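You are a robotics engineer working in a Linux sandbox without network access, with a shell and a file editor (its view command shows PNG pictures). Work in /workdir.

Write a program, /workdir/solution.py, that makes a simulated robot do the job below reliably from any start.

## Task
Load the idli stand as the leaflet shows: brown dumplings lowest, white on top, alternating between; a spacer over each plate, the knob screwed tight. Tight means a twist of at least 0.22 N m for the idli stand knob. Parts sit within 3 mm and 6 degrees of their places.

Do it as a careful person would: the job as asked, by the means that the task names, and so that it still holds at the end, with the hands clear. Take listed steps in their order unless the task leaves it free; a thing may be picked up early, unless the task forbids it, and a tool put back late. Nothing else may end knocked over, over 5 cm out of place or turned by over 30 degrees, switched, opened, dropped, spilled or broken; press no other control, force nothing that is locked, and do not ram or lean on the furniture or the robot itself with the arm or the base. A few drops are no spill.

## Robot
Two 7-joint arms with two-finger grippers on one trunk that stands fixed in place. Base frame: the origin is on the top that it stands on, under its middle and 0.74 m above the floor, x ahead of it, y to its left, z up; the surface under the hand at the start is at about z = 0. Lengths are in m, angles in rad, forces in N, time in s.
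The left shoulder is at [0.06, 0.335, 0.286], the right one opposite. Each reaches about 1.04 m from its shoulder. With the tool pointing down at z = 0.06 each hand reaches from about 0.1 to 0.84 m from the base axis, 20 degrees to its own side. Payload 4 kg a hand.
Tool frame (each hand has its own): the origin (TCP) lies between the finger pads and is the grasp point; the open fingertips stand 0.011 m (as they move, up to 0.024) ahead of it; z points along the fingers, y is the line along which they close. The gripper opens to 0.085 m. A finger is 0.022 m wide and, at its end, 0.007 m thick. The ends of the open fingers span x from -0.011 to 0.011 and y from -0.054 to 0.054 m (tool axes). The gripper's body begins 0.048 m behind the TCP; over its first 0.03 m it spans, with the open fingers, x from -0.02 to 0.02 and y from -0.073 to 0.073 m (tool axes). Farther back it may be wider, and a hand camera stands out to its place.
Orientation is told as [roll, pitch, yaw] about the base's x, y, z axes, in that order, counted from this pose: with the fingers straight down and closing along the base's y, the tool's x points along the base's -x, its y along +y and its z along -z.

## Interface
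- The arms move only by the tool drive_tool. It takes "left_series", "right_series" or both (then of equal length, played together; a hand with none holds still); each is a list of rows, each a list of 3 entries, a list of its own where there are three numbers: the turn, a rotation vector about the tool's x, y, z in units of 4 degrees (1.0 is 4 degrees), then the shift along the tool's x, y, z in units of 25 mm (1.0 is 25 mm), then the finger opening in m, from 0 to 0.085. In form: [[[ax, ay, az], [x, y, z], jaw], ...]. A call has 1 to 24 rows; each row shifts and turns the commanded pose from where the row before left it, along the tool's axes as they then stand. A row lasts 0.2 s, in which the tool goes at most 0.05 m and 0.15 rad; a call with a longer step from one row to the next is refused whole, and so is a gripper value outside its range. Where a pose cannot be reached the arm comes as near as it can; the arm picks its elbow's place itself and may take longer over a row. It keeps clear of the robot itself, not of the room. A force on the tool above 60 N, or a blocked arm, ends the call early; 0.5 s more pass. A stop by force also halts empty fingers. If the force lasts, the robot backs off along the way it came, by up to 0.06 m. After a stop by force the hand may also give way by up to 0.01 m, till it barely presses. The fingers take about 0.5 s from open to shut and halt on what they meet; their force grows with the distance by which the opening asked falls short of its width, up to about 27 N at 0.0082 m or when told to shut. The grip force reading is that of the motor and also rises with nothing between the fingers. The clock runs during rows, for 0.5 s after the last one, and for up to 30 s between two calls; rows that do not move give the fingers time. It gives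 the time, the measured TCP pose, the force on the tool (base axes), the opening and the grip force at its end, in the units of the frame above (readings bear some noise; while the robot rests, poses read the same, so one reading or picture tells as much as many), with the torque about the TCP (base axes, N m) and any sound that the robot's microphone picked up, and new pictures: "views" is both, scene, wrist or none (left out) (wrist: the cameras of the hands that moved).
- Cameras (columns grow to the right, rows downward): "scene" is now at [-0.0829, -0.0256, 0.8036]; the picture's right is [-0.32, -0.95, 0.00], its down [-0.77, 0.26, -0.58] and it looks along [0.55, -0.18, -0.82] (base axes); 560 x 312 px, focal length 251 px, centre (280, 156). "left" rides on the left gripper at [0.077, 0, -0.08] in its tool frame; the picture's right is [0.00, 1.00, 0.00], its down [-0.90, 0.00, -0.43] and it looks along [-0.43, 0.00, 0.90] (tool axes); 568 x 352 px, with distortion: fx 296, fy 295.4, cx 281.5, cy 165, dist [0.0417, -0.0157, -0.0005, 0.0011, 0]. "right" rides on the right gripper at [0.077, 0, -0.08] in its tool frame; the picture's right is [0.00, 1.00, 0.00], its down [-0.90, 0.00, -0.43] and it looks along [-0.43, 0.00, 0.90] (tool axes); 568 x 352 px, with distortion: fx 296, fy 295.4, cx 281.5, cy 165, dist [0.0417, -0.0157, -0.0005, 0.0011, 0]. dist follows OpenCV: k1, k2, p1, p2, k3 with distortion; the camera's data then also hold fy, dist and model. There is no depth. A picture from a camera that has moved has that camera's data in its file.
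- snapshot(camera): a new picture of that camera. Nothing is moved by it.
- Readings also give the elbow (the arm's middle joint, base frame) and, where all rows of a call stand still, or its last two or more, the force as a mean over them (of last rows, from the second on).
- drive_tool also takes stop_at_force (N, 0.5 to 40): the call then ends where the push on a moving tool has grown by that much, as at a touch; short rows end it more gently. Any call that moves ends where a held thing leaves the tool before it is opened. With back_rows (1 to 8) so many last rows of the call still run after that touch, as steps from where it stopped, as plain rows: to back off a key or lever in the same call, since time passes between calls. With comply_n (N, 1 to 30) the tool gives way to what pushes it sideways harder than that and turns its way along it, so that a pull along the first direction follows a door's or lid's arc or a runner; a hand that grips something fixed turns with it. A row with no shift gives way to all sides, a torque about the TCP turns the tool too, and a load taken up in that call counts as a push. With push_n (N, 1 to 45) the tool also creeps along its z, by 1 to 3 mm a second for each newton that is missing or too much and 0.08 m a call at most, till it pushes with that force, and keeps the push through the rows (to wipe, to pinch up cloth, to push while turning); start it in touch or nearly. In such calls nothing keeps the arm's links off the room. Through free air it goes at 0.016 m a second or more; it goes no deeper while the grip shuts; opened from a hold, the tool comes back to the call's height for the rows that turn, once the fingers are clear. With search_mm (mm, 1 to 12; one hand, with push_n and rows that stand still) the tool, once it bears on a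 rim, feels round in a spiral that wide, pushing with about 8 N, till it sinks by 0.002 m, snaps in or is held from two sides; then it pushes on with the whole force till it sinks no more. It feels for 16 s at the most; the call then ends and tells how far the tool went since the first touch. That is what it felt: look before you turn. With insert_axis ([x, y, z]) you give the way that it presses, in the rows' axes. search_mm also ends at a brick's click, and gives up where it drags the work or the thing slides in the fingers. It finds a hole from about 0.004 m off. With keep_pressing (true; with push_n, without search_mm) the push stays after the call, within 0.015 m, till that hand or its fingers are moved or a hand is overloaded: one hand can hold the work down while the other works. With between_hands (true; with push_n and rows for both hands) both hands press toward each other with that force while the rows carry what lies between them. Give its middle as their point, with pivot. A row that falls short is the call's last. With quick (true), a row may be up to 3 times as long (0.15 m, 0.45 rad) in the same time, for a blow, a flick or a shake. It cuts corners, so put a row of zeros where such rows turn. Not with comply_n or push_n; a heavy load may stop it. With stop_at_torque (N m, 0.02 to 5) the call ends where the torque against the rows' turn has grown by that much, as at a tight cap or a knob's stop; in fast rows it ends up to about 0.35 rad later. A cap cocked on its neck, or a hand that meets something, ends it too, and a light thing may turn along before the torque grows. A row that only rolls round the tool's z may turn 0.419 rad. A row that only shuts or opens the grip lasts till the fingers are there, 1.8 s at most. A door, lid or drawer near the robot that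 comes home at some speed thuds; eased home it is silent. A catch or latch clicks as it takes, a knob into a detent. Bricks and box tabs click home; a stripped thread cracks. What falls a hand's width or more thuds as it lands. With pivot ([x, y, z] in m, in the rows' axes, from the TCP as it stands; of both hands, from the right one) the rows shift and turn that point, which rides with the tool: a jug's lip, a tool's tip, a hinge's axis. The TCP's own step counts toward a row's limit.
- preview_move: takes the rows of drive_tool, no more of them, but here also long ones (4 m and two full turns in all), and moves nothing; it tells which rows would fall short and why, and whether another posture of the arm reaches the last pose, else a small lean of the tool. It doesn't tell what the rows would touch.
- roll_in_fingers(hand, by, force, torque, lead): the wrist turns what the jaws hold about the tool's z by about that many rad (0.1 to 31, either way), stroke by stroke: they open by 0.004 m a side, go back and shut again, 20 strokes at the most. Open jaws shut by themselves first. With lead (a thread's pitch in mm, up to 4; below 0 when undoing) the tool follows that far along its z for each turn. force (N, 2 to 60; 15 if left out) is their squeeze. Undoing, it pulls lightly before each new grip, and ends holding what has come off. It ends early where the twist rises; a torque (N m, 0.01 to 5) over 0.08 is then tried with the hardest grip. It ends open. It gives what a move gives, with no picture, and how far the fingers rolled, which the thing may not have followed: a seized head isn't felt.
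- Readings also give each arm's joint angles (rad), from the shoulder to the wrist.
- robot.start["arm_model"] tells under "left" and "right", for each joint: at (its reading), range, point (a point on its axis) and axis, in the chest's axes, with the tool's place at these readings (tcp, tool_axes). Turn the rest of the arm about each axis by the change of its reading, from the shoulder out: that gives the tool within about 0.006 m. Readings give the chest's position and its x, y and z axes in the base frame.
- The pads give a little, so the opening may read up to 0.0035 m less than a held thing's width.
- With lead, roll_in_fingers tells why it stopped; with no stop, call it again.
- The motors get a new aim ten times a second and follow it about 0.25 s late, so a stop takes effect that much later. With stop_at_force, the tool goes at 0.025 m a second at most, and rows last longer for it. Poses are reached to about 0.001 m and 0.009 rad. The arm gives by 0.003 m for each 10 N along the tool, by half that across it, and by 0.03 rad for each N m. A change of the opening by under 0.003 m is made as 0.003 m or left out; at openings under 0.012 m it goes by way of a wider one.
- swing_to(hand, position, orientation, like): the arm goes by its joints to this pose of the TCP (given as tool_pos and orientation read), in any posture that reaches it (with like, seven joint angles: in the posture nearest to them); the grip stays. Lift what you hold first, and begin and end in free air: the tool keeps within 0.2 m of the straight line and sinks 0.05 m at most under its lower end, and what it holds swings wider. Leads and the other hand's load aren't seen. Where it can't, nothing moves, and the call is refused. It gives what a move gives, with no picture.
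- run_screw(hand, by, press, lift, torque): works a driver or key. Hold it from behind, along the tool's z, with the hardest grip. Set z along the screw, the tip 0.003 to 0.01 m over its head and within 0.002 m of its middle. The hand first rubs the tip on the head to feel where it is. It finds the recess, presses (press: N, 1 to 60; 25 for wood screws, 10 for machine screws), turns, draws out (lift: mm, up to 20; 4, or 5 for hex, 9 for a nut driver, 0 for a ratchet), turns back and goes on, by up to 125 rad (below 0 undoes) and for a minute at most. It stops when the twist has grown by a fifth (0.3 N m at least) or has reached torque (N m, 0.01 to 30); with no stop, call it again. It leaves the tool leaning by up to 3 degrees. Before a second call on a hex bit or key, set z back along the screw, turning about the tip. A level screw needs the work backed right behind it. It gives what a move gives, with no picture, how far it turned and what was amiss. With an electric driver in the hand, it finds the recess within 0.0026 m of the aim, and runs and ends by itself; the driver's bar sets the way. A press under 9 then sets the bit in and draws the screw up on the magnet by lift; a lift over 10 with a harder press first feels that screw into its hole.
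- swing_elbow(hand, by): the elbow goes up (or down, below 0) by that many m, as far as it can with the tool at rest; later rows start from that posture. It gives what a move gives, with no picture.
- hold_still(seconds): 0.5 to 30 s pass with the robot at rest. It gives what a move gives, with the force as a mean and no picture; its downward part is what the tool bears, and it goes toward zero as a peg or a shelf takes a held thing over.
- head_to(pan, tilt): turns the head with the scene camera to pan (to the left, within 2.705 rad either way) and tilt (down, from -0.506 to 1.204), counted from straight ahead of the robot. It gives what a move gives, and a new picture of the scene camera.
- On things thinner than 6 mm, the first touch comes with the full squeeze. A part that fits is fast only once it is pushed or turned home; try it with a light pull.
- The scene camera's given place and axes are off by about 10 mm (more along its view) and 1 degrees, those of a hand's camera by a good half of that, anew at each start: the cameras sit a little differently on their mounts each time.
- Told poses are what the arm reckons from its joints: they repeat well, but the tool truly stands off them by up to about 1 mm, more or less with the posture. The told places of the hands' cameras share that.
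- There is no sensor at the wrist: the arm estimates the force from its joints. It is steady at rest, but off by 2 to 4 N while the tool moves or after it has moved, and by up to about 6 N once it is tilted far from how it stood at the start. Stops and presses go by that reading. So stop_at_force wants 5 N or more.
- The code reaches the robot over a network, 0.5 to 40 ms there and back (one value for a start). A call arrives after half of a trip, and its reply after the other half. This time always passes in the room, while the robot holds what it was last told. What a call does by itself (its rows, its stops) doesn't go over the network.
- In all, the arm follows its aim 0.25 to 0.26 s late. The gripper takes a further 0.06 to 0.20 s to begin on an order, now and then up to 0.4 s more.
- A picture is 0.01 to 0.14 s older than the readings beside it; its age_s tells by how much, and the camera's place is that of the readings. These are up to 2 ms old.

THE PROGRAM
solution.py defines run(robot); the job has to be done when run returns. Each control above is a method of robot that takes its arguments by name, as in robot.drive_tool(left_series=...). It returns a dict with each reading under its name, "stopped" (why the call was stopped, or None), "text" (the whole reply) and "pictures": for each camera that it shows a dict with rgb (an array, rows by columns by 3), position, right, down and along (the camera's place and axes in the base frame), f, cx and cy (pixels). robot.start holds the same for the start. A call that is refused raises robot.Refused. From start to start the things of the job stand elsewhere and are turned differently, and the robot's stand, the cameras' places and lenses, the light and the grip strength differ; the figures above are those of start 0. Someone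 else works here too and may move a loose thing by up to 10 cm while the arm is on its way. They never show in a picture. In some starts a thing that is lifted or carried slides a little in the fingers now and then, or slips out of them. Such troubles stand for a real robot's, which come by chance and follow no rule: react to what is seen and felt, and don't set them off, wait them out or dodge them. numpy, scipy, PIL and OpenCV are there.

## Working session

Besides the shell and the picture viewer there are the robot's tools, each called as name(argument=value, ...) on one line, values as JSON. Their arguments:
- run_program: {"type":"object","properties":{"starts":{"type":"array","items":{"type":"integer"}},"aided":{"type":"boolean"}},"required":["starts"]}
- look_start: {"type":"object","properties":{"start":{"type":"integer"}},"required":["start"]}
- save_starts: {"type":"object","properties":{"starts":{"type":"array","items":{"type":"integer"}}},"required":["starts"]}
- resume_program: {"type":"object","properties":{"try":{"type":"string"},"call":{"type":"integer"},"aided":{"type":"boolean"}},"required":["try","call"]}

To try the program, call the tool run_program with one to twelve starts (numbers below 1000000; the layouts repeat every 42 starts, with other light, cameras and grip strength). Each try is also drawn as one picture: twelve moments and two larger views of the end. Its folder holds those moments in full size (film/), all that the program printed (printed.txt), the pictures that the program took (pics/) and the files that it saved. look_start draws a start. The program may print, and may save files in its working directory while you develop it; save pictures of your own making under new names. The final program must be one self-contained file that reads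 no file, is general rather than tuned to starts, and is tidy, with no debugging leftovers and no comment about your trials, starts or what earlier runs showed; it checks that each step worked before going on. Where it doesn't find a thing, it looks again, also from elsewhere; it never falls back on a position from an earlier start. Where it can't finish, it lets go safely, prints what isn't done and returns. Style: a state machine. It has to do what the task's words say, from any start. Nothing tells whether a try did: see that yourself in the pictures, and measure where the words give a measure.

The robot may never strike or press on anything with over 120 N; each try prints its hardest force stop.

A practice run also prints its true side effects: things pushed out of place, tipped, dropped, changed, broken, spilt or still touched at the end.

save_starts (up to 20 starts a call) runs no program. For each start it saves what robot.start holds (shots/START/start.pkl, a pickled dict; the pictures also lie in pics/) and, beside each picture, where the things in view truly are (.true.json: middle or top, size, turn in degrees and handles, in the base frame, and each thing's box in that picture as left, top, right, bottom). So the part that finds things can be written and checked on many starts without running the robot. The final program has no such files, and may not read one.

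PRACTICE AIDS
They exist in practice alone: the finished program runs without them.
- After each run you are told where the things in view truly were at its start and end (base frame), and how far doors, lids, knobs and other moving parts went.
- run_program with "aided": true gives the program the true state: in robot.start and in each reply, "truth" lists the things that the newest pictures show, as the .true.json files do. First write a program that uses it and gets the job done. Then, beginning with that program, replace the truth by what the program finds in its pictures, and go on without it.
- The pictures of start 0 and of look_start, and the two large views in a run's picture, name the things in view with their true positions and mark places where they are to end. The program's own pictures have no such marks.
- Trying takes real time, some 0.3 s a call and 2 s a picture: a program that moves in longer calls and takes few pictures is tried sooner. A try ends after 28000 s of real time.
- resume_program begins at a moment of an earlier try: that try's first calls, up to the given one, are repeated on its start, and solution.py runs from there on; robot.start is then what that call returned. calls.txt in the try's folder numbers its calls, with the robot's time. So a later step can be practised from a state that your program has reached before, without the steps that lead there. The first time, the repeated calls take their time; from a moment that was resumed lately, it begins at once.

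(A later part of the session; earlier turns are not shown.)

run_program(starts=[114,115,116,117,118,119,120,121,122,123,124,125])

```text
start 114: the program ran to its end; ended at 1125 s after 689 calls; force stops 0; side effects: none; picture: runs/082_start114/film.png
truly, at the start (base frame, m): idli stand foot middle [0.341, 0.122, 0.081], turned -130.0 degrees; idli plate middle [0.363, 0.465, 0.013], turned -156.0 degrees; brass spacer middle [0.103, 0.212, 0.009], turned 47.0 degrees; ragi dumpling middle [0.243, 0.024, 0.021], turned -147.0 degrees; ragi dumpling middle [0.223, -0.07, 0.021], turned -110.0 degrees; ragi dumpling middle [0.202, -0.164, 0.021], turned -73.0 degrees; ragi dumpling middle [0.072, -0.087, 0.021], turned -36.0 degrees; idli plate middle [0.532, 0.21, 0.013], turned -103.0 degrees; brass spacer middle [0.265, 0.207, 0.009], turned -70.0 degrees; ragi dumpling middle [0.317, -0.091, 0.021], turned 1.0 degrees; rice dumpling middle [0.186, -0.013, 0.021], turned 38.0 degrees; ragi dumpling middle [0.166, -0.107, 0.021], turned 75.0 degrees; rice dumpling middle [0.145, -0.201, 0.021], turned 112.0 degrees; idli plate middle [0.772, 0.287, 0.013], turned 58.0 degrees; brass spacer middle [0.439, 0.047, 0.009], turned 169.0 degrees; rice dumpling middle [0.28, -0.034, 0.021], turned 149.0 degrees
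truly, at the end (base frame, m): idli stand foot middle [0.34, 0.122, 0.081], turned -136.0 degrees; idli plate middle [0.339, 0.121, 0.079], turned -114.0 degrees; ragi dumpling middle [0.297, 0.14, 0.04], turned -9.0 degrees; ragi dumpling middle [0.356, 0.078, 0.084], turned -100.0 degrees; idli plate middle [0.34, 0.122, 0.035], turned -69.0 degrees; ragi dumpling middle [0.322, 0.079, 0.04], turned -53.0 degrees; ragi dumpling middle [0.381, 0.104, 0.04], turned -59.0 degrees; rice dumpling middle [0.359, 0.162, 0.128], turned -53.0 degrees; idli plate middle [0.339, 0.121, 0.123], turned 108.0 degrees; brass spacer middle [0.34, 0.121, 0.057], turned -167.0 degrees; rice dumpling middle [0.296, 0.105, 0.084], turned 152.0 degrees; rice dumpling middle [0.318, 0.08, 0.128], turned 121.0 degrees; rice dumpling middle [0.299, 0.141, 0.128], turned 158.0 degrees; rice dumpling middle [0.379, 0.1, 0.128], turned 156.0 degrees; idli stand knob middle [0.34, 0.122, 0.169], turned -178.0 degrees
The knob bears a twist of 0.50 N m.
The idli stand is loaded and its knob is tight.

start 115: the program ran to its end; ended at 1446 s after 898 calls; force stops 0; side effects: none; picture: runs/082_start115/film.png
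truly, at the start (base frame, m): idli stand foot middle [0.345, -0.233, 0.081], turned -89.0 degrees; idli plate middle [0.252, -0.016, 0.013], turned -80.0 degrees; brass spacer middle [0.495, -0.183, 0.009], turned -34.0 degrees; ragi dumpling middle [0.276, -0.395, 0.021], turned -82.0 degrees; ragi dumpling middle [0.353, -0.452, 0.021], turned -45.0 degrees; ragi dumpling middle [0.43, -0.509, 0.021], turned -8.0 degrees; ragi dumpling middle [0.306, -0.597, 0.021], turned 29.0 degrees; idli plate middle [0.47, -0.02, 0.013], turned -70.0 degrees; ragi dumpling middle [0.41, -0.375, 0.021], turned 66.0 degrees; rice dumpling middle [0.286, -0.462, 0.021], turned 103.0 degrees; ragi dumpling middle [0.363, -0.519, 0.021], turned 140.0 degrees; rice dumpling middle [0.44, -0.577, 0.021], turned 177.0 degrees; idli plate middle [0.252, 0.262, 0.013], turned -45.0 degrees; brass spacer middle [0.521, -0.346, 0.009], turned -137.0 degrees; rice dumpling middle [0.343, -0.385, 0.021], turned -146.0 degrees; rice dumpling middle [0.42, -0.442, 0.021], turned -109.0 degrees
truly, at the end (base frame, m): idli stand foot middle [0.408, -0.233, 0.081], turned -99.0 degrees; idli plate middle [0.408, -0.233, 0.079], turned -162.0 degrees; brass spacer middle [0.408, -0.233, 0.145], turned -63.0 degrees; ragi dumpling middle [0.365, -0.247, 0.04], turned -22.0 degrees; ragi dumpling middle [0.422, -0.275, 0.04], turned 23.0 degrees; ragi dumpling middle [0.388, -0.274, 0.084], turned 80.0 degrees; idli plate middle [0.408, -0.233, 0.035], turned -116.0 degrees; rice dumpling middle [0.395, -0.188, 0.128], turned 56.0 degrees; ragi dumpling middle [0.43, -0.192, 0.084], turned 155.0 degrees; rice dumpling middle [0.422, -0.276, 0.128], turned -151.0 degrees; idli plate middle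 [0.408, -0.233, 0.123], turned 152.0 degrees; rice dumpling middle [0.448, -0.253, 0.084], turned -114.0 degrees; rice dumpling middle [0.365, -0.246, 0.128], turned -11.0 degrees; rice dumpling middle [0.452, -0.221, 0.128], turned 28.0 degrees; idli stand knob middle [0.408, -0.233, 0.169], turned 115.0 degrees
AIM: the stand is not where it was
CHECK: brown dumpling of tier 2 has to be set right
CARRY: the right arm's swing was stopped (stopped (right hand): the held thing left the tool; the commanded pose is now the measured one)
CARRY: the right arm's swing was stopped (stopped (right hand): the held thing left the tool; the commanded pose is now the measured one)
CHECK: white dumpling of tier 3 has to be set right
CARRY: the white dumpling does not sit in the fingers as it did
PICK: no free way to park the right arm
PICK: no free way to park the right arm
PICK: swing_to was refused (it found no way there; nothing moved)
The knob bears a twist of 0.26 N m.
The idli stand is loaded and its knob is tight.

start 116: the program ran to its end; ended at 1360 s after 932 calls; force stops 0; side effects: none; picture: runs/082_start116/film.png
truly, at the start (base frame, m): idli stand foot middle [0.317, -0.233, 0.081], turned -89.0 degrees; idli plate middle [0.285, -0.025, 0.013], turned -90.0 degrees; brass spacer middle [0.176, -0.028, 0.009], turned 179.0 degrees; ragi dumpling middle [0.266, -0.392, 0.021], turned -85.0 degrees; ragi dumpling middle [0.339, -0.454, 0.021], turned -48.0 degrees; ragi dumpling middle [0.412, -0.516, 0.021], turned -11.0 degrees; ragi dumpling middle [0.282, -0.595, 0.021], turned 26.0 degrees; idli plate middle [0.47, -0.02, 0.013], turned -70.0 degrees; brass spacer middle [0.448, -0.255, 0.009], turned 128.0 degrees; ragi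 dumpling middle [0.401, -0.381, 0.021], turned 63.0 degrees; rice dumpling middle [0.271, -0.459, 0.021], turned 100.0 degrees; ragi dumpling middle [0.345, -0.522, 0.021], turned 137.0 degrees; rice dumpling middle [0.418, -0.584, 0.021], turned 174.0 degrees; idli plate middle [0.304, 0.25, 0.013], turned -152.0 degrees; brass spacer middle [0.312, -0.134, 0.009], turned 178.0 degrees; rice dumpling middle [0.334, -0.386, 0.021], turned -149.0 degrees
truly, at the end (base frame, m): idli stand foot middle [0.317, -0.232, 0.081], turned -94.0 degrees; idli plate middle [0.318, -0.232, 0.035], turned -92.0 degrees; brass spacer middle [0.318, -0.232, 0.145], turned 132.0 degrees; ragi dumpling middle [0.284, -0.264, 0.04], turned -32.0 degrees; ragi dumpling middle [0.316, -0.278, 0.084], turned 111.0 degrees; idli plate middle [0.318, -0.232, 0.079], turned -48.0 degrees; brass spacer middle [0.318, -0.232, 0.101], turned 153.0 degrees; ragi dumpling middle [0.353, -0.201, 0.041], turned 108.0 degrees; rice dumpling middle [0.287, -0.198, 0.128], turned 63.0 degrees; ragi dumpling middle [0.351, -0.265, 0.041], turned 180.0 degrees; rice dumpling middle [0.35, -0.266, 0.128], turned -71.0 degrees; idli plate middle [0.318, -0.232, 0.123], turned 87.0 degrees; brass spacer middle [0.317, -0.232, 0.057], turned 167.0 degrees; rice dumpling middle [0.284, -0.264, 0.128], turned -62.0 degrees; rice dumpling middle [0.353, -0.202, 0.128], turned 43.0 degrees; idli stand knob middle [0.317, -0.232, 0.169], turned -163.0 degrees
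PICK: the knob slipped
The knob bears a twist of 0.29 N m.
The idli stand is loaded and its knob is tight.

start 117: the program ran to its end; ended at 1310 s after 768 calls; force stops 0; side effects: none; picture: runs/082_start117/film.png
truly, at the start (base frame, m): idli stand foot middle [0.345, -0.226, 0.081], turned -85.0 degrees; idli plate middle [0.16, -0.128, 0.013], turned -73.0 degrees; brass spacer middle [0.479, -0.2, 0.009], turned 146.0 degrees; ragi dumpling middle [0.322, -0.358, 0.021], turned -94.0 degrees; ragi dumpling middle [0.386, -0.43, 0.021], turned -57.0 degrees; ragi dumpling middle [0.449, -0.502, 0.021], turned -20.0 degrees; ragi dumpling middle [0.309, -0.562, 0.021], turned 17.0 degrees; idli plate middle [0.407, -0.053, 0.013], turned -84.0 degrees; ragi dumpling middle [0.458, -0.366, 0.021], turned 54.0 degrees; rice dumpling middle [0.318, -0.426, 0.021], turned 91.0 degrees; ragi dumpling middle [0.381, -0.498, 0.021], turned 128.0 degrees; rice dumpling middle [0.445, -0.57, 0.021], turned 165.0 degrees; idli plate middle [0.262, 0.175, 0.013], turned 109.0 degrees; rice dumpling middle [0.39, -0.362, 0.021], turned -158.0 degrees; rice dumpling middle [0.453, -0.434, 0.021], turned -121.0 degrees; rice dumpling middle [0.313, -0.494, 0.021], turned -84.0 degrees
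truly, at the end (base frame, m): idli stand foot middle [0.345, -0.227, 0.081], turned -84.0 degrees; idli plate middle [0.345, -0.226, 0.079], turned -114.0 degrees; ragi dumpling middle [0.326, -0.269, 0.04], turned -45.0 degrees; ragi dumpling middle [0.329, -0.183, 0.084], turned 10.0 degrees; ragi dumpling middle [0.361, -0.269, 0.084], turned 139.0 degrees; idli plate middle [0.345, -0.226, 0.035], turned -69.0 degrees; rice dumpling middle [0.363, -0.185, 0.128], turned -134.0 degrees; idli plate middle [0.345, -0.227, 0.123], turned 111.0 degrees; brass spacer middle [0.345, -0.227, 0.145], turned -57.0 degrees; rice dumpling middle [0.302, -0.242, 0.084], turned -105.0 degrees; rice dumpling middle [0.303, -0.209, 0.128], turned -79.0 degrees; rice dumpling middle [0.327, -0.268, 0.128], turned -27.0 degrees; rice dumpling middle [0.387, -0.245, 0.128], turned 12.0 degrees; idli stand knob middle [0.345, -0.227, 0.169], turned 137.0 degrees
PICK: the spacer slipped
PICK: the right hand did not get there (stopped in row 3 (right hand): the force on the tool changed by as much as was asked; the commanded pose now lies on the row's line, as far along as the tool got)
CARRY: the stand is not where it was
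The knob bears a twist of 0.25 N m.
The idli stand is loaded and its knob is tight.

start 118: the program ran to its end; ended at 1386 s after 960 calls; force stops 0; side effects: none; picture: runs/082_start118/film.png
truly, at the start (base frame, m): idli stand foot middle [0.393, -0.061, 0.081], turned -175.0 degrees; idli plate middle [0.149, 0.164, 0.013], turned -158.0 degrees; brass spacer middle [0.1, -0.113, 0.009], turned -60.0 degrees; ragi dumpling middle [0.277, -0.229, 0.021], turned -77.0 degrees; ragi dumpling middle [0.359, -0.279, 0.021], turned -40.0 degrees; ragi dumpling middle [0.44, -0.33, 0.021], turned -3.0 degrees; ragi dumpling middle [0.323, -0.427, 0.021], turned 34.0 degrees; idli plate middle [0.442, 0.173, 0.013], turned -73.0 degrees; ragi dumpling middle [0.41, -0.198, 0.021], turned 71.0 degrees; rice dumpling middle [0.293, -0.295, 0.021], turned 108.0 degrees; ragi dumpling middle [0.374, -0.346, 0.021], turned 145.0 degrees; rice dumpling middle [0.456, -0.396, 0.021], turned -178.0 degrees; idli plate middle [0.312, 0.434, 0.013], turned -7.0 degrees; brass spacer middle [0.142, -0.293, 0.009], turned -36.0 degrees; rice dumpling middle [0.343, -0.213, 0.021], turned -141.0 degrees; rice dumpling middle [0.425, -0.264, 0.021], turned -104.0 degrees
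truly, at the end (base frame, m): idli stand foot middle [0.394, -0.058, 0.081], turned 136.0 degrees; idli plate middle [0.394, -0.058, 0.079], turned 142.0 degrees; ragi dumpling middle [0.368, -0.094, 0.04], turned -52.0 degrees; idli plate middle [0.395, -0.058, 0.035], turned -173.0 degrees; ragi dumpling middle [0.433, -0.086, 0.04], turned 24.0 degrees; rice dumpling middle [0.423, -0.021, 0.128], turned -12.0 degrees; rice dumpling middle [0.366, -0.093, 0.128], turned 141.0 degrees; idli plate middle [0.395, -0.058, 0.123], turned -174.0 degrees; brass spacer middle [0.394, -0.058, 0.145], turned -180.0 degrees; rice dumpling middle [0.401, -0.105, 0.084], turned -85.0 degrees; rice dumpling middle [0.36, -0.029, 0.128], turned -47.0 degrees; rice dumpling middle [0.432, -0.086, 0.128], turned -61.0 degrees; idli stand knob middle [0.394, -0.058, 0.169], turned 84.0 degrees
PICK: the way down to the spacer has to be planned anew
CARRY: the right arm's swing was stopped (stopped (right hand): the held thing left the tool; the commanded pose is now the measured one)
CHECK: white dumpling of tier 3 has to be set right
CARRY: the right arm's swing was stopped (stopped (right hand): the held thing left the tool; the commanded pose is now the measured one)
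The knob bears a twist of 0.36 N m.
The idli stand is loaded and its knob is tight.

start 119: the program ran to its end; ended at 1386 s after 768 calls; force stops 0; side effects: none; picture: runs/082_start119/film.png
truly, at the start (base frame, m): idli stand foot middle [0.223, -0.221, 0.081], turned -88.0 degrees; idli plate middle [0.145, 0.01, 0.013], turned -93.0 degrees; brass spacer middle [0.243, -0.12, 0.009], turned -20.0 degrees; ragi dumpling middle [0.207, -0.353, 0.021], turned -90.0 degrees; ragi dumpling middle [0.275, -0.421, 0.021], turned -53.0 degrees; ragi dumpling middle [0.343, -0.49, 0.021], turned -16.0 degrees; idli plate middle [0.337, 0.001, 0.013], turned -93.0 degrees; brass spacer middle [0.434, -0.229, 0.009], turned 9.0 degrees; ragi dumpling middle [0.343, -0.354, 0.021], turned 58.0 degrees; rice dumpling middle [0.207, -0.421, 0.021], turned 95.0 degrees; ragi dumpling middle [0.275, -0.489, 0.021], turned 132.0 degrees; rice dumpling middle [0.342, -0.558, 0.021], turned 169.0 degrees; idli plate middle [0.254, 0.263, 0.013], turned 146.0 degrees; brass spacer middle [0.026, -0.426, 0.009], turned -97.0 degrees; rice dumpling middle [0.275, -0.353, 0.021], turned -154.0 degrees; rice dumpling middle [0.343, -0.422, 0.021], turned -117.0 degrees
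truly, at the end (base frame, m): idli stand foot middle [0.243, -0.225, 0.081], turned -90.0 degrees; idli plate middle [0.244, -0.225, 0.079], turned -102.0 degrees; ragi dumpling middle [0.234, -0.27, 0.04], turned -4.0 degrees; ragi dumpling middle [0.267, -0.264, 0.084], turned 34.0 degrees; idli plate middle [0.243, -0.226, 0.035], turned -57.0 degrees; rice dumpling middle [0.197, -0.216, 0.128], turned 51.0 degrees; rice dumpling middle [0.251, -0.181, 0.128], turned -125.0 degrees; idli plate middle [0.243, -0.225, 0.123], turned -58.0 degrees; rice dumpling middle [0.206, -0.251, 0.084], turned 151.0 degrees; rice dumpling middle [0.282, -0.2, 0.084], turned -119.0 degrees; rice dumpling middle [0.232, -0.27, 0.128], turned -82.0 degrees; rice dumpling middle [0.286, -0.236, 0.128], turned -8.0 degrees; idli stand knob middle [0.243, -0.225, 0.169], turned 149.0 degrees; dumpling tray middle [0.275, -0.455, 0.005], turned -90.0 degrees
CHECK: brown dumpling of tier 1 has to be set right
The knob bears a twist of 0.39 N m.
The idli stand is loaded and its knob is tight.

start 120: the program ran to its end; ended at 1107 s after 737 calls; force stops 0; side effects: none; picture: runs/082_start120/film.png
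truly, at the start (base frame, m): idli stand foot middle [0.3, -0.021, 0.081], turned 165.0 degrees; idli plate middle [0.16, 0.171, 0.013], turned -104.0 degrees; brass spacer middle [0.141, -0.076, 0.009], turned 16.0 degrees; ragi dumpling middle [0.295, -0.178, 0.021], turned -88.0 degrees; ragi dumpling middle [0.365, -0.244, 0.021], turned -51.0 degrees; ragi dumpling middle [0.436, -0.309, 0.021], turned -14.0 degrees; ragi dumpling middle [0.302, -0.382, 0.021], turned 23.0 degrees; idli plate middle [0.363, 0.186, 0.013], turned -89.0 degrees; brass spacer middle [0.453, 0.053, 0.009], turned -114.0 degrees; ragi dumpling middle [0.431, -0.173, 0.021], turned 60.0 degrees; rice dumpling middle [0.297, -0.246, 0.021], turned 97.0 degrees; ragi dumpling middle [0.368, -0.312, 0.021], turned 134.0 degrees; rice dumpling middle [0.438, -0.377, 0.021], turned 171.0 degrees; idli plate middle [0.322, 0.472, 0.013], turned 175.0 degrees; brass spacer middle [0.15, -0.132, 0.009], turned 134.0 degrees; rice dumpling middle [0.363, -0.176, 0.021], turned -152.0 degrees
truly, at the end (base frame, m): idli stand foot middle [0.301, -0.02, 0.081], turned 145.0 degrees; idli plate middle [0.301, -0.02, 0.079], turned -125.0 degrees; ragi dumpling middle [0.275, -0.058, 0.04], turned -88.0 degrees; ragi dumpling middle [0.293, 0.024, 0.084], turned -18.0 degrees; ragi dumpling middle [0.309, -0.064, 0.084], turned -27.0 degrees; idli plate middle [0.301, -0.02, 0.035], turned -169.0 degrees; brass spacer middle [0.301, -0.02, 0.101], turned -93.0 degrees; ragi dumpling middle [0.264, 0.006, 0.04], turned 112.0 degrees; ragi dumpling middle [0.34, -0.046, 0.04], turned 111.0 degrees; rice dumpling middle [0.328, 0.018, 0.128], turned -151.0 degrees; idli plate middle [0.301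, -0.02, 0.123], turned 9.0 degrees; brass spacer middle [0.301, -0.02, 0.145], turned 72.0 degrees; rice dumpling middle [0.255, -0.028, 0.084], turned 156.0 degrees; rice dumpling middle [0.265, 0.007, 0.128], turned -76.0 degrees; rice dumpling middle [0.273, -0.056, 0.128], turned -70.0 degrees; rice dumpling middle [0.338, -0.046, 0.128], turned -44.0 degrees
The knob bears a twist of 0.38 N m.
The idli stand is loaded and its knob is tight.

start 121: the program ran to its end; ended at 1474 s after 952 calls; force stops 0; side effects: none; picture: runs/082_start121/film.png
truly, at the start (base frame, m): idli stand foot middle [0.082, 0.206, 0.081], turned 90.0 degrees; idli plate middle [0.258, 0.428, 0.013], turned -8.0 degrees; brass spacer middle [0.4, 0.571, 0.009], turned -17.0 degrees; ragi dumpling middle [0.328, 0.099, 0.021], turned -98.0 degrees; ragi dumpling middle [0.386, 0.022, 0.021], turned -61.0 degrees; ragi dumpling middle [0.444, -0.055, 0.021], turned -24.0 degrees; ragi dumpling middle [0.3, -0.103, 0.021], turned 13.0 degrees; idli plate middle [0.471, 0.438, 0.013], turned -75.0 degrees; brass spacer middle [0.316, 0.232, 0.009], turned -30.0 degrees; ragi dumpling middle [0.462, 0.08, 0.021], turned 50.0 degrees; rice dumpling middle [0.318, 0.032, 0.021], turned 87.0 degrees; ragi dumpling middle [0.376, -0.045, 0.021], turned 124.0 degrees; rice dumpling middle [0.434, -0.122, 0.021], turned 161.0 degrees; idli plate middle [0.558, 0.669, 0.013], turned 72.0 degrees; brass spacer middle [0.329, 0.296, 0.009], turned 116.0 degrees; rice dumpling middle [0.395, 0.09, 0.021], turned -162.0 degrees
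truly, at the end (base frame, m): idli stand foot middle [0.178, 0.121, 0.081], turned 71.0 degrees; idli plate middle [0.178, 0.121, 0.035], turned 22.0 degrees; brass spacer middle [0.178, 0.121, 0.145], turned -107.0 degrees; ragi dumpling middle [0.195, 0.078, 0.084], turned -14.0 degrees; ragi dumpling middle [0.16, 0.079, 0.04], turned 95.0 degrees; idli plate middle [0.178, 0.121, 0.079], turned -24.0 degrees; rice dumpling middle [0.136, 0.14, 0.128], turned 132.0 degrees; ragi dumpling middle [0.222, 0.103, 0.04], turned 135.0 degrees; rice dumpling middle [0.197, 0.163, 0.128], turned 141.0 degrees; idli plate middle [0.178, 0.121, 0.123], turned -159.0 degrees; rice dumpling middle [0.221, 0.138, 0.084], turned -134.0 degrees; rice dumpling middle [0.22, 0.104, 0.128], turned -115.0 degrees; rice dumpling middle [0.16, 0.079, 0.128], turned -55.0 degrees; idli stand knob middle [0.178, 0.121, 0.169], turned 4.0 degrees
CHECK: brown dumpling of tier 1 has to be set right
CHECK: brown dumpling of tier 1 has to be set right
CARRY: the white dumpling does not sit in the fingers as it did
CHECK: white dumpling of tier 2 is not seen in its place
The knob bears a twist of 0.51 N m.
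The idli stand is loaded and its knob is tight.

start 122: the program ran to its end; ended at 2721 s after 1426 calls; force stops 0; side effects: idli dumpling1 broken; picture: runs/082_start122/film.png
truly, at the start (base frame, m): idli stand foot middle [0.281, -0.256, 0.081], turned 0.0 degrees; idli plate middle [0.205, -0.071, 0.013], turned -65.0 degrees; ragi dumpling middle [0.366, -0.418, 0.021], turned -96.0 degrees; ragi dumpling middle [0.427, -0.493, 0.021], turned -59.0 degrees; ragi dumpling middle [0.487, -0.568, 0.021], turned -22.0 degrees; ragi dumpling middle [0.344, -0.621, 0.021], turned 15.0 degrees; idli plate middle [0.444, -0.041, 0.013], turned -68.0 degrees; brass spacer middle [0.426, -0.254, 0.009], turned -89.0 degrees; ragi dumpling middle [0.502, -0.433, 0.021], turned 52.0 degrees; rice dumpling middle [0.359, -0.486, 0.021], turned 89.0 degrees; ragi dumpling middle [0.419, -0.561, 0.021], turned 126.0 degrees; rice dumpling middle [0.479, -0.636, 0.021], turned 163.0 degrees; idli plate middle [0.449, 0.228, 0.013], turned -158.0 degrees; rice dumpling middle [0.434, -0.426, 0.021], turned -160.0 degrees; rice dumpling middle [0.494, -0.501, 0.021], turned -123.0 degrees; rice dumpling middle [0.352, -0.554, 0.021], turned -86.0 degrees
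truly, at the end (base frame, m): idli stand foot middle [0.213, -0.254, 0.081], turned -34.0 degrees; idli plate middle [0.213, -0.254, 0.035], turned -69.0 degrees; ragi dumpling middle [0.167, -0.269, 0.084], turned -157.0 degrees; ragi dumpling middle [0.194, -0.295, 0.04], turned 84.0 degrees; idli plate middle [0.213, -0.254, 0.079], turned -115.0 degrees; brass spacer middle [0.213, -0.254, 0.145], turned -160.0 degrees; rice dumpling middle [0.196, -0.21, 0.084], turned 118.0 degrees; rice dumpling middle [0.253, -0.273, 0.128], turned -168.0 degrees; idli plate middle [0.213, -0.254, 0.123], turned 20.0 degrees; rice dumpling middle [0.228, -0.297, 0.084], turned -126.0 degrees; rice dumpling middle [0.171, -0.236, 0.128], turned -78.0 degrees; rice dumpling middle [0.231, -0.212, 0.128], turned -75.0 degrees; rice dumpling middle [0.194, -0.296, 0.128], turned 8.0 degrees; idli stand knob middle [0.213, -0.254, 0.169], turned 28.0 degrees
PICK: the way down to the spacer has to be planned anew
CARRY: the brown dumpling does not sit in the fingers as it did
CHECK: brown dumpling of tier 1 is not seen in its place
CARRY: the right arm's swing was stopped (stopped (right hand): the held thing left the tool; the commanded pose is now the measured one)
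CARRY: the brown dumpling does not sit in the fingers as it did
CHECK: brown dumpling of tier 1 is not seen in its place
CARRY: the brown dumpling does not sit in the fingers as it did
CHECK: brown dumpling of tier 2 is not seen in its place
SEARCH: no free way to park the right arm
SEARCH: no free way to park the right arm
SEARCH: no free way to park the right arm
SEARCH: no free way to park the right arm
SEARCH: no free way to park the right arm
PICK: the white dumpling is not where it was
CARRY: the white dumpling slipped
The knob bears a twist of 0.40 N m.
The idli stand is loaded and its knob is tight.

start 123: the program ran to its end; ended at 1386 s after 824 calls; force stops 0; side effects: none; picture: runs/082_start123/film.png
truly, at the start (base frame, m): idli stand foot middle [0.31, -0.224, 0.081], turned -87.0 degrees; idli plate middle [0.226, -0.028, 0.013], turned -152.0 degrees; brass spacer middle [0.406, -0.273, 0.009], turned 22.0 degrees; ragi dumpling middle [0.311, -0.346, 0.021], turned -92.0 degrees; ragi dumpling middle [0.377, -0.416, 0.021], turned -55.0 degrees; ragi dumpling middle [0.443, -0.486, 0.021], turned -18.0 degrees; ragi dumpling middle [0.304, -0.549, 0.021], turned 19.0 degrees; idli plate middle [0.454, -0.006, 0.013], turned -79.0 degrees; brass spacer middle [0.501, -0.235, 0.009], turned 20.0 degrees; ragi dumpling middle [0.447, -0.35, 0.021], turned 56.0 degrees; rice dumpling middle [0.309, -0.414, 0.021], turned 93.0 degrees; ragi dumpling middle [0.375, -0.484, 0.021], turned 130.0 degrees; rice dumpling middle [0.44, -0.554, 0.021], turned 167.0 degrees; idli plate middle [0.299, 0.197, 0.013], turned -7.0 degrees; rice dumpling middle [0.379, -0.348, 0.021], turned -156.0 degrees; rice dumpling middle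 [0.445, -0.418, 0.021], turned -119.0 degrees
truly, at the end (base frame, m): idli stand foot middle [0.31, -0.226, 0.081], turned -91.0 degrees; idli plate middle [0.309, -0.227, 0.035], turned -176.0 degrees; ragi dumpling middle [0.278, -0.261, 0.04], turned -38.0 degrees; ragi dumpling middle [0.314, -0.271, 0.084], turned 114.0 degrees; idli plate middle [0.31, -0.226, 0.079], turned -131.0 degrees; rice dumpling middle [0.355, -0.222, 0.084], turned 36.0 degrees; ragi dumpling middle [0.343, -0.257, 0.041], turned 114.0 degrees; rice dumpling middle [0.339, -0.192, 0.128], turned -147.0 degrees; idli plate middle [0.309, -0.226, 0.123], turned 3.0 degrees; brass spacer middle [0.309, -0.226, 0.145], turned 86.0 degrees; rice dumpling middle [0.276, -0.196, 0.128], turned -83.0 degrees; rice dumpling middle [0.28, -0.26, 0.128], turned -77.0 degrees; rice dumpling middle [0.344, -0.256, 0.128], turned 29.0 degrees; idli stand knob middle [0.31, -0.226, 0.169], turned -145.0 degrees
CHECK: brown dumpling of tier 1 has to be set right
CHECK: white dumpling of tier 3 has to be set right
CHECK: white dumpling of tier 3 has to be set right
PICK: the white dumpling is not where it was
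PICK: the white dumpling is not where it was
CARRY: the stand is not where it was
The knob bears a twist of 0.29 N m.
The idli stand is loaded and its knob is tight.

start 124: the program ran to its end; ended at 1205 s after 727 calls; force stops 0; side effects: none; picture: runs/082_start124/film.png
truly, at the start (base frame, m): idli stand foot middle [0.311, 0.151, 0.081], turned 102.0 degrees; idli plate middle [0.627, 0.042, 0.013], turned 175.0 degrees; brass spacer middle [0.429, -0.116, 0.009], turned -135.0 degrees; ragi dumpling middle [0.326, -0.023, 0.021], turned 180.0 degrees; ragi dumpling middle [0.258, -0.091, 0.021], turned -143.0 degrees; ragi dumpling middle [0.19, -0.159, 0.021], turned -106.0 degrees; ragi dumpling middle [0.122, -0.023, 0.021], turned -69.0 degrees; idli plate middle [0.63, -0.17, 0.013], turned -160.0 degrees; brass spacer middle [0.453, 0.077, 0.009], turned -125.0 degrees; ragi dumpling middle [0.326, -0.159, 0.021], turned -32.0 degrees; rice dumpling middle [0.258, -0.023, 0.021], turned 5.0 degrees; ragi dumpling middle [0.19, -0.091, 0.021], turned 42.0 degrees; rice dumpling middle [0.122, -0.159, 0.021], turned 79.0 degrees; idli plate middle [0.913, -0.129, 0.013], turned 35.0 degrees; brass spacer middle [0.477, -0.141, 0.009], turned -15.0 degrees; rice dumpling middle [0.326, -0.091, 0.021], turned 116.0 degrees
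truly, at the end (base frame, m): idli stand foot middle [0.309, 0.149, 0.081], turned 98.0 degrees; idli plate middle [0.309, 0.149, 0.035], turned -129.0 degrees; brass spacer middle [0.309, 0.149, 0.101], turned -79.0 degrees; ragi dumpling middle [0.353, 0.154, 0.041], turned -153.0 degrees; ragi dumpling middle [0.28, 0.113, 0.084], turned 118.0 degrees; idli plate middle [0.309, 0.149, 0.079], turned -83.0 degrees; brass spacer middle [0.309, 0.149, 0.057], turned -110.0 degrees; ragi dumpling middle [0.313, 0.103, 0.041], turned -39.0 degrees; idli plate middle [0.309, 0.149, 0.123], turned 141.0 degrees; brass spacer middle [0.309, 0.149, 0.145], turned 42.0 degrees; rice dumpling middle [0.304, 0.194, 0.128], turned 73.0 degrees; rice dumpling middle [0.312, 0.103, 0.128], turned 24.0 degrees; rice dumpling middle [0.263, 0.145, 0.128], turned -179.0 degrees; idli stand knob middle [0.309, 0.149, 0.169], turned 5.0 degrees; leaflet middle [0.448, -0.366, 0.133], turned 180.0 degrees
CARRY: the brown dumpling does not sit in the fingers as it did
CHECK: brown dumpling of tier 1 is not seen in its place
The knob bears a twist of 0.31 N m.
The idli stand is loaded and its knob is tight.

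start 125: the program ran to its end; ended at 1301 s after 768 calls; force stops 0; side effects: none; picture: runs/082_start125/film.png
truly, at the start (base frame, m): idli stand foot middle [0.353, 0.191, 0.081], turned -2.0 degrees; idli plate middle [0.205, 0.386, 0.013], turned -86.0 degrees; brass spacer middle [0.248, 0.213, 0.009], turned -163.0 degrees; ragi dumpling middle [0.259, 0.022, 0.021], turned -91.0 degrees; ragi dumpling middle [0.325, -0.047, 0.021], turned -54.0 degrees; ragi dumpling middle [0.392, -0.117, 0.021], turned -17.0 degrees; ragi dumpling middle [0.254, -0.182, 0.021], turned 20.0 degrees; idli plate middle [0.42, 0.38, 0.013], turned -70.0 degrees; brass spacer middle [0.086, 0.067, 0.009], turned 36.0 degrees; ragi dumpling middle [0.395, 0.019, 0.021], turned 57.0 degrees; rice dumpling middle [0.257, -0.046, 0.021], turned 94.0 degrees; ragi dumpling middle [0.324, -0.115, 0.021], turned 131.0 degrees; rice dumpling middle [0.39, -0.185, 0.021], turned 168.0 degrees; idli plate middle [0.217, 0.624, 0.013], turned -158.0 degrees; brass spacer middle [0.116, -0.145, 0.009], turned 63.0 degrees; rice dumpling middle [0.327, 0.021, 0.021], turned -155.0 degrees
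truly, at the end (base frame, m): idli stand foot middle [0.353, 0.191, 0.081], turned -1.0 degrees; idli plate middle [0.354, 0.191, 0.079], turned -85.0 degrees; ragi dumpling middle [0.325, 0.156, 0.084], turned 160.0 degrees; idli plate middle [0.354, 0.191, 0.035], turned -40.0 degrees; rice dumpling middle [0.351, 0.237, 0.128], turned -166.0 degrees; ragi dumpling middle [0.357, 0.145, 0.04], turned -121.0 degrees; rice dumpling middle [0.4, 0.194, 0.128], turned 158.0 degrees; idli plate middle [0.354, 0.192, 0.123], turned 140.0 degrees; brass spacer middle [0.353, 0.192, 0.145], turned 86.0 degrees; rice dumpling middle [0.319, 0.219, 0.084], turned -135.0 degrees; rice dumpling middle [0.389, 0.162, 0.084], turned -99.0 degrees; rice dumpling middle [0.308, 0.188, 0.128], turned 147.0 degrees; rice dumpling middle [0.357, 0.145, 0.128], turned 125.0 degrees; idli stand knob middle [0.353, 0.191, 0.169], turned -17.0 degrees; dumpling tray middle [0.324, -0.081, 0.005], turned -91.0 degrees
CARRY: the brown dumpling does not sit in the fingers as it did
CHECK: brown dumpling of tier 1 is not seen in its place
The knob bears a twist of 0.29 N m.
The idli stand is loaded and its knob is tight.
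```

```bash
cd /workdir/dev; cat pv.py; wc -l ../runs/082_start122/calls.txt; grep -n "stopped\|snapshot" ../runs/082_start122/calls.txt | head -5; sed -n 1,5p ../runs/082_start122/calls.txt | cut -c1-300; ls ../runs/082_start122/pics | grep png | wc -l
```

```text
import sys,glob,cv2,numpy as np,os
run=sys.argv[1]; a,b=int(sys.argv[2]),int(sys.argv[3]); cols=int(sys.argv[4]) if len(sys.argv)>4 else 4
out=sys.argv[5] if len(sys.argv)>5 else 'm1.png'
fs=[f for f in sorted(glob.glob(f'/workdir/runs/{run}/pics/*.png')) if a<=int(os.path.basename(f)[:3])<=b and 'scene' not in f]
w=1600//cols; ims=[]
for f in fs:
    im=cv2.imread(f); im=cv2.resize(im,(w,int(w*352/568)),interpolation=cv2.INTER_AREA); cv2.putText(im,os.path.basename(f)[:5],(4,18),0,0.6,(0,255,255),2); ims.append(im)
while len(ims)%cols: ims.append(ims[0]*0)
cv2.imwrite(out,np.vstack([np.hstack(ims[i:i+cols]) for i in range(0,len(ims),cols)])); print(len(fs))
1424 ../runs/082_start122/calls.txt
1:1 0.0 s snapshot
9:9 19.2 s snapshot
11:11 21.6 s snapshot
13:13 26.3 s snapshot
15:15 30.4 s snapshot
1 0.0 s snapshot
2 1.7 s drive_tool
3 3.4 s drive_tool
4 4.7 s head_to
5 6.7 s head_to
247
```

View /workdir/runs/082_start122/film.png

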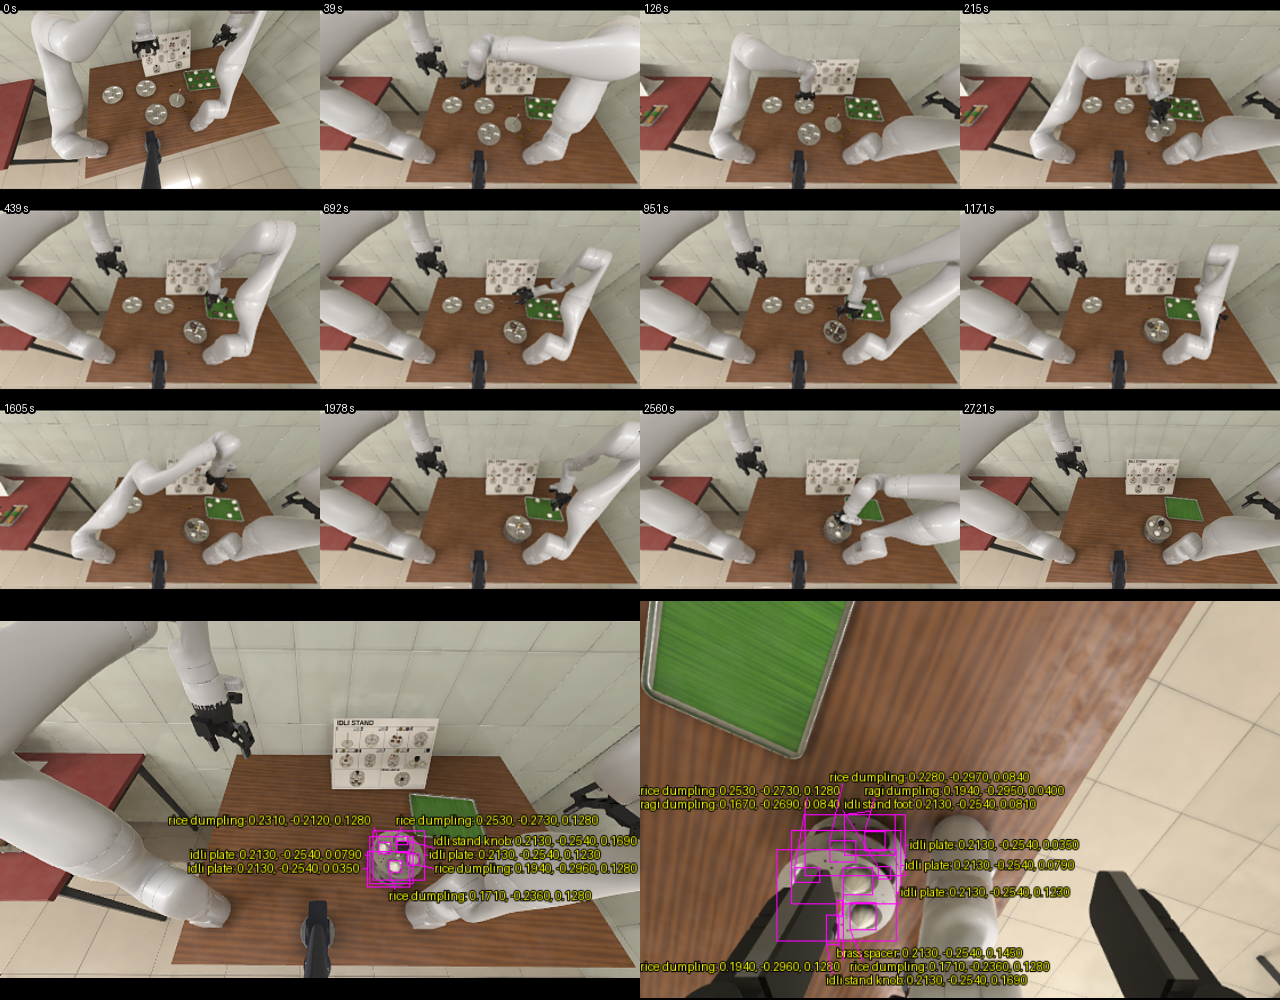

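```bash
cd /workdir/dev; ls ../runs/082_start122/pics | grep png | sort -n | tr '\n' ' ' | sed 's/.png//g; s/_right/r/g; s/_left/l/g'; sed -i 's/int(os.path.basename(f)\[:3\])/int(os.path.basename(f).split("_")[0])/; s/fs=\[f for f in sorted(glob.glob(\(.*\)))) if/fs=[f for f in sorted(glob.glob(\1)),key=lambda f:int(os.path.basename(f).split("_")[0])) if/' pv.py; head -4 pv.py; ./py pv.py 082_start122 170 420 6
```

```text
000l 000r 000_scene 001_scene 004_scene 005_scene 006_scene 010r 013r 015r 018r 021r 024r 028r 031r 035l 040l 047l 052l 054l 057l 061l 063l 067l 074l 084l 090l 093l 096l 104l 107l 128l 132r 136r 139r 141r 146r 148r 152r 154r 158r 167r 174r 177r 187r 193r 201r 203r 214r 216r 223r 227r 229r 231r 236r 239r 241r 244r 247r 295r 297r 299r 301r 305r 318r 320r 322r 330r 333r 335r 337r 342r 344r 347r 350r 353r 375r 377r 380r 383r 385r 414r 417r 420r 426r 429r 447r 450r 458r 462l 474l 476l 483l 487r 501r 503r 508r 510r 512r 515r 519r 521r 525l 527l 534l 537l 551l 554l 564l 572l 576r 588r 591r 596r 601r 614r 619r 627r 630r 661r 663r 670r 672r 674r 676r 681r 683r 686r 689r 691r 693r 695r 699r 704r 706r 708r 710r 713r 715r 717r 719r 724r 729r 731r 733r 735r 738r 740r 743r 767l 769l 772l 774l 776l 780l 782l 784l 786l 788l 790l 794l 796l 798l 801l 803l 806l 808l 810l 813r 815r 817r 819r 821r 825r 827r 829r 831r 835r 837r 882r 885r 890r 892r 905r 907r 912r 914r 917r 920r 922r 924r 929l 932l 940l 942l 973l 975l 984l 997l 1003r 1014r 1017r 1024r 1026r 1036r 1039r 1044r 1047l 1050l 1053l 1057l 1063l 1065l 1069l 1072l 1075l 1079l 1083l 1135l 1144l 1146l 1148l 1151l 1154l 1157r 1167r 1169r 1174r 1176r 1179r 1182r 1184r 1188r 1201r 1203r 1208r 1210r 1212r 1219r 1228r 1230r 1240r 1242r 1485r 1487r 1491r 1495r import sys,glob,cv2,numpy as np,os
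run=sys.argv[1]; a,b=int(sys.argv[2]),int(sys.argv[3]); cols=int(sys.argv[4]) if len(sys.argv)>4 else 4
out=sys.argv[5] if len(sys.argv)>5 else 'm1.png'
fs=[f for f in sorted(glob.glob(f'/workdir/runs/{run}/pics/*.png')) if a<=int(os.path.basename(f).split("_")[0])<=b and 'scene' not in f]
42
```

View /workdir/dev/m1.png

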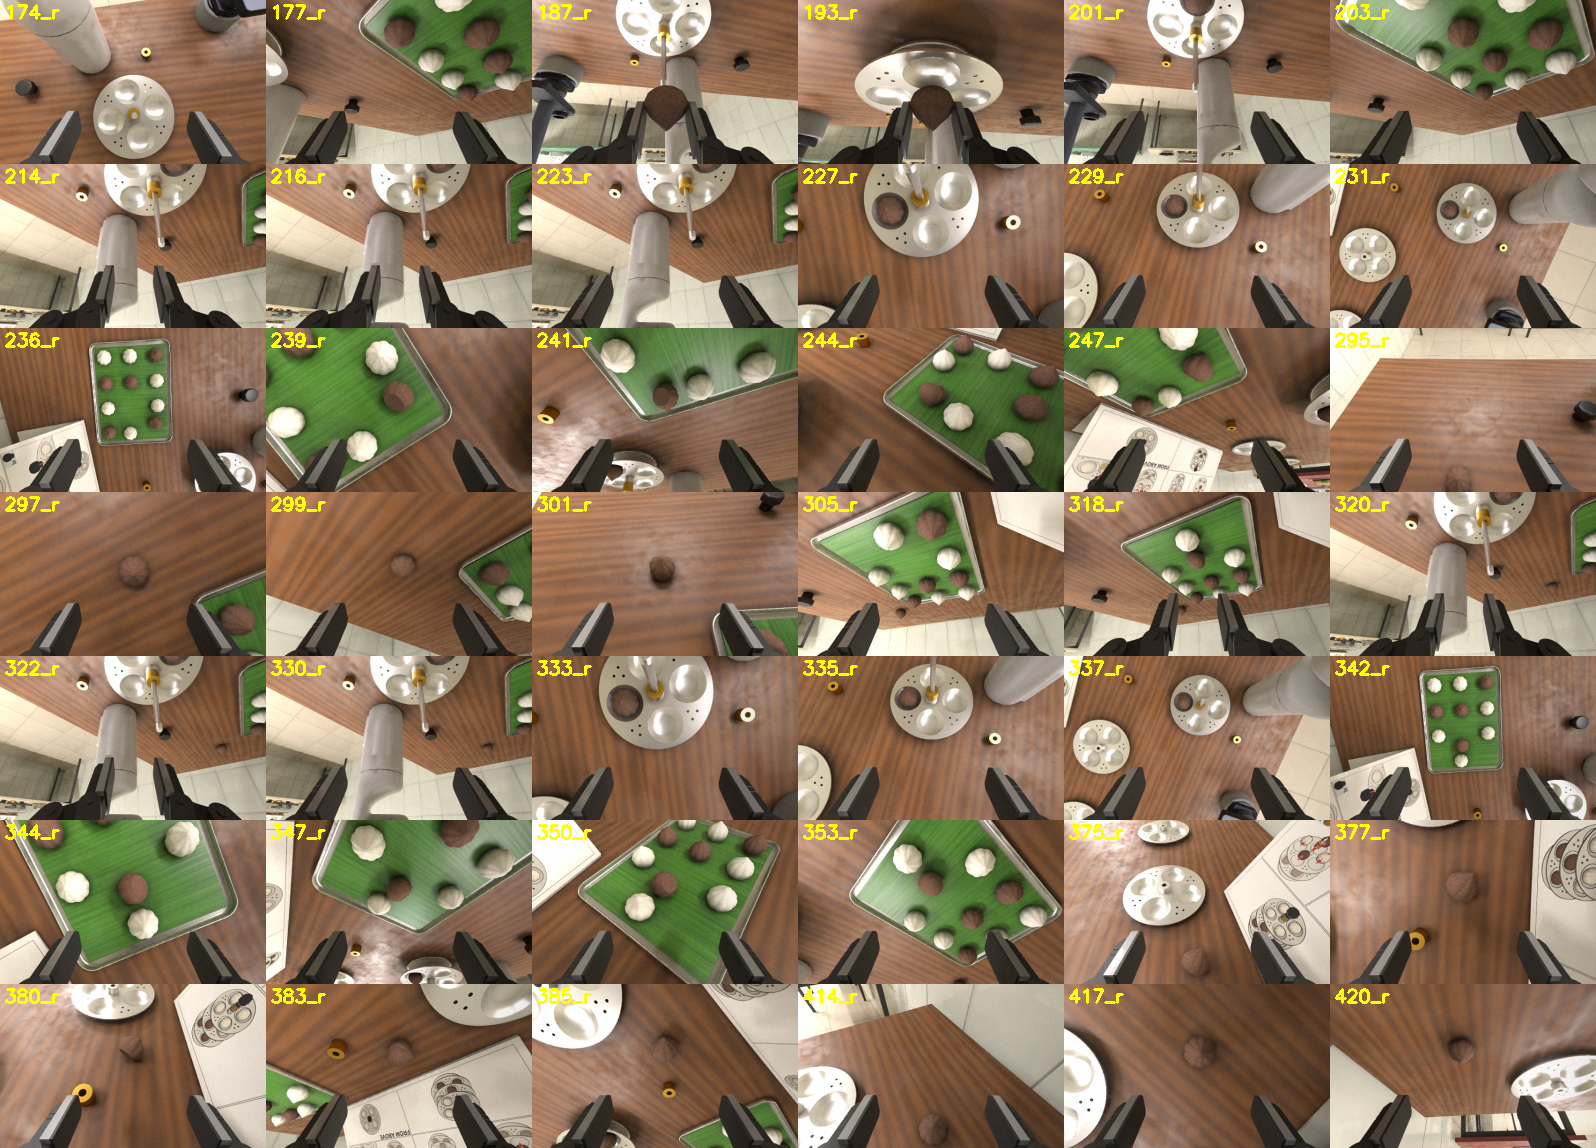

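```bash
cd /workdir; cp solution.py dev/solution_082.py; printf 'def run(robot):\n    robot.hold_still(seconds=0.5)\n' > solution.py; sed -n '176,204p;246,296p' runs/082_start122/calls.txt | tr '\n' ';'
```

```text
176 396.7 s drive_tool;177 397.6 s drive_tool;178 399.4 s drive_tool;179 402.4 s swing_to;180 402.5 s snapshot;181 403.5 s drive_tool;182 403.5 s snapshot;183 405.8 s drive_tool;184 406.8 s drive_tool;185 407.7 s drive_tool;186 408.6 s drive_tool;187 409.6 s drive_tool;188 410.9 s drive_tool;189 410.9 s snapshot;190 416.0 s swing_to;191 420.7 s swing_to;192 420.7 s snapshot;193 422.9 s swing_to;194 422.9 s snapshot;195 425.4 s swing_to;196 425.5 s snapshot;197 426.6 s drive_tool;198 427.5 s drive_tool;199 428.5 s drive_tool;200 432.8 s swing_to;201 432.8 s snapshot;202 439.4 s swing_to;203 439.4 s snapshot;204 448.7 s swing_to;246 514.5 s drive_tool;247 516.6 s drive_tool;248 517.5 s drive_tool;249 521.0 s swing_to;250 524.4 s swing_to;251 525.6 s drive_tool;252 527.5 s drive_tool;253 528.9 s drive_tool;254 530.6 s drive_tool;255 531.9 s drive_tool;256 532.0 s snapshot;257 535.7 s swing_to;258 535.7 s snapshot;259 539.8 s swing_to;260 539.8 s snapshot;261 545.0 s swing_to;262 545.0 s snapshot;263 556.1 s swing_to;264 559.8 s swing_to;265 559.8 s snapshot;266 562.8 s drive_tool;267 563.9 s drive_tool;268 564.7 s drive_tool;269 565.4 s drive_tool;270 567.1 s drive_tool;271 568.3 s drive_tool;272 569.2 s drive_tool;273 571.4 s drive_tool;274 572.3 s drive_tool;275 574.0 s drive_tool;276 575.4 s swing_to;277 576.3 s drive_tool;278 576.3 s snapshot;279 578.9 s swing_to;280 578.9 s snapshot;281 580.0 s drive_tool;282 580.0 s snapshot;283 582.2 s drive_tool;284 583.1 s drive_tool;285 584.1 s drive_tool;286 585.0 s drive_tool;287 586.0 s drive_tool;288 587.3 s drive_tool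;289 587.3 s snapshot;290 592.4 s swing_to;291 597.1 s swing_to;292 597.1 s snapshot;293 599.2 s swing_to;294 599.3 s snapshot;295 601.8 s swing_to;296 601.8 s snapshot;
```

resume_program(try="082_start122", call=303)

```text
start 122: the program ran to its end; ended at 616 s after 1 calls; force stops 0; side effects: idli dumpling1 broken; picture: runs/083_start122/film.png
truly, at the start (base frame, m): idli stand foot middle [0.281, -0.256, 0.081], turned 0.0 degrees; idli plate middle [0.205, -0.071, 0.013], turned -65.0 degrees; ragi dumpling middle [0.366, -0.418, 0.021], turned -96.0 degrees; ragi dumpling middle [0.427, -0.493, 0.021], turned -59.0 degrees; ragi dumpling middle [0.487, -0.568, 0.021], turned -22.0 degrees; ragi dumpling middle [0.344, -0.621, 0.021], turned 15.0 degrees; idli plate middle [0.444, -0.041, 0.013], turned -68.0 degrees; brass spacer middle [0.426, -0.254, 0.009], turned -89.0 degrees; ragi dumpling middle [0.502, -0.433, 0.021], turned 52.0 degrees; rice dumpling middle [0.359, -0.486, 0.021], turned 89.0 degrees; ragi dumpling middle [0.419, -0.561, 0.021], turned 126.0 degrees; rice dumpling middle [0.479, -0.636, 0.021], turned 163.0 degrees; idli plate middle [0.449, 0.228, 0.013], turned -158.0 degrees; rice dumpling middle [0.434, -0.426, 0.021], turned -160.0 degrees; rice dumpling middle [0.494, -0.501, 0.021], turned -123.0 degrees; rice dumpling middle [0.352, -0.554, 0.021], turned -86.0 degrees
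truly, at the end (base frame, m): idli stand foot middle [0.213, -0.253, 0.081], turned -3.0 degrees; idli plate middle [0.214, -0.253, 0.035], turned -38.0 degrees; brass spacer middle [0.08, -0.2, 0.009], turned -135.0 degrees; ragi dumpling middle [0.259, -0.248, 0.041], turned -126.0 degrees; ragi dumpling middle [0.234, -0.698, 0.016], turned -80.0 degrees; ragi dumpling middle [0.487, -0.568, 0.021], turned -22.0 degrees; idli plate middle [0.444, -0.041, 0.013], turned -68.0 degrees; brass spacer middle [0.426, -0.254, 0.009], turned -89.0 degrees; ragi dumpling middle [0.437, -0.465, 0.017], turned 16.0 degrees; rice dumpling middle [0.359, -0.486, 0.021], turned 89.0 degrees; ragi dumpling middle [0.419, -0.561, 0.021], turned 126.0 degrees; idli plate middle [0.449, 0.228, 0.013], turned -158.0 degrees; rice dumpling middle [0.445, -0.422, 0.021], turned -162.0 degrees; rice dumpling middle [0.494, -0.501, 0.021], turned -123.0 degrees; rice dumpling middle [0.352, -0.554, 0.021], turned -86.0 degrees; dumpling tray middle [0.423, -0.527, 0.005], turned -96.0 degrees
```

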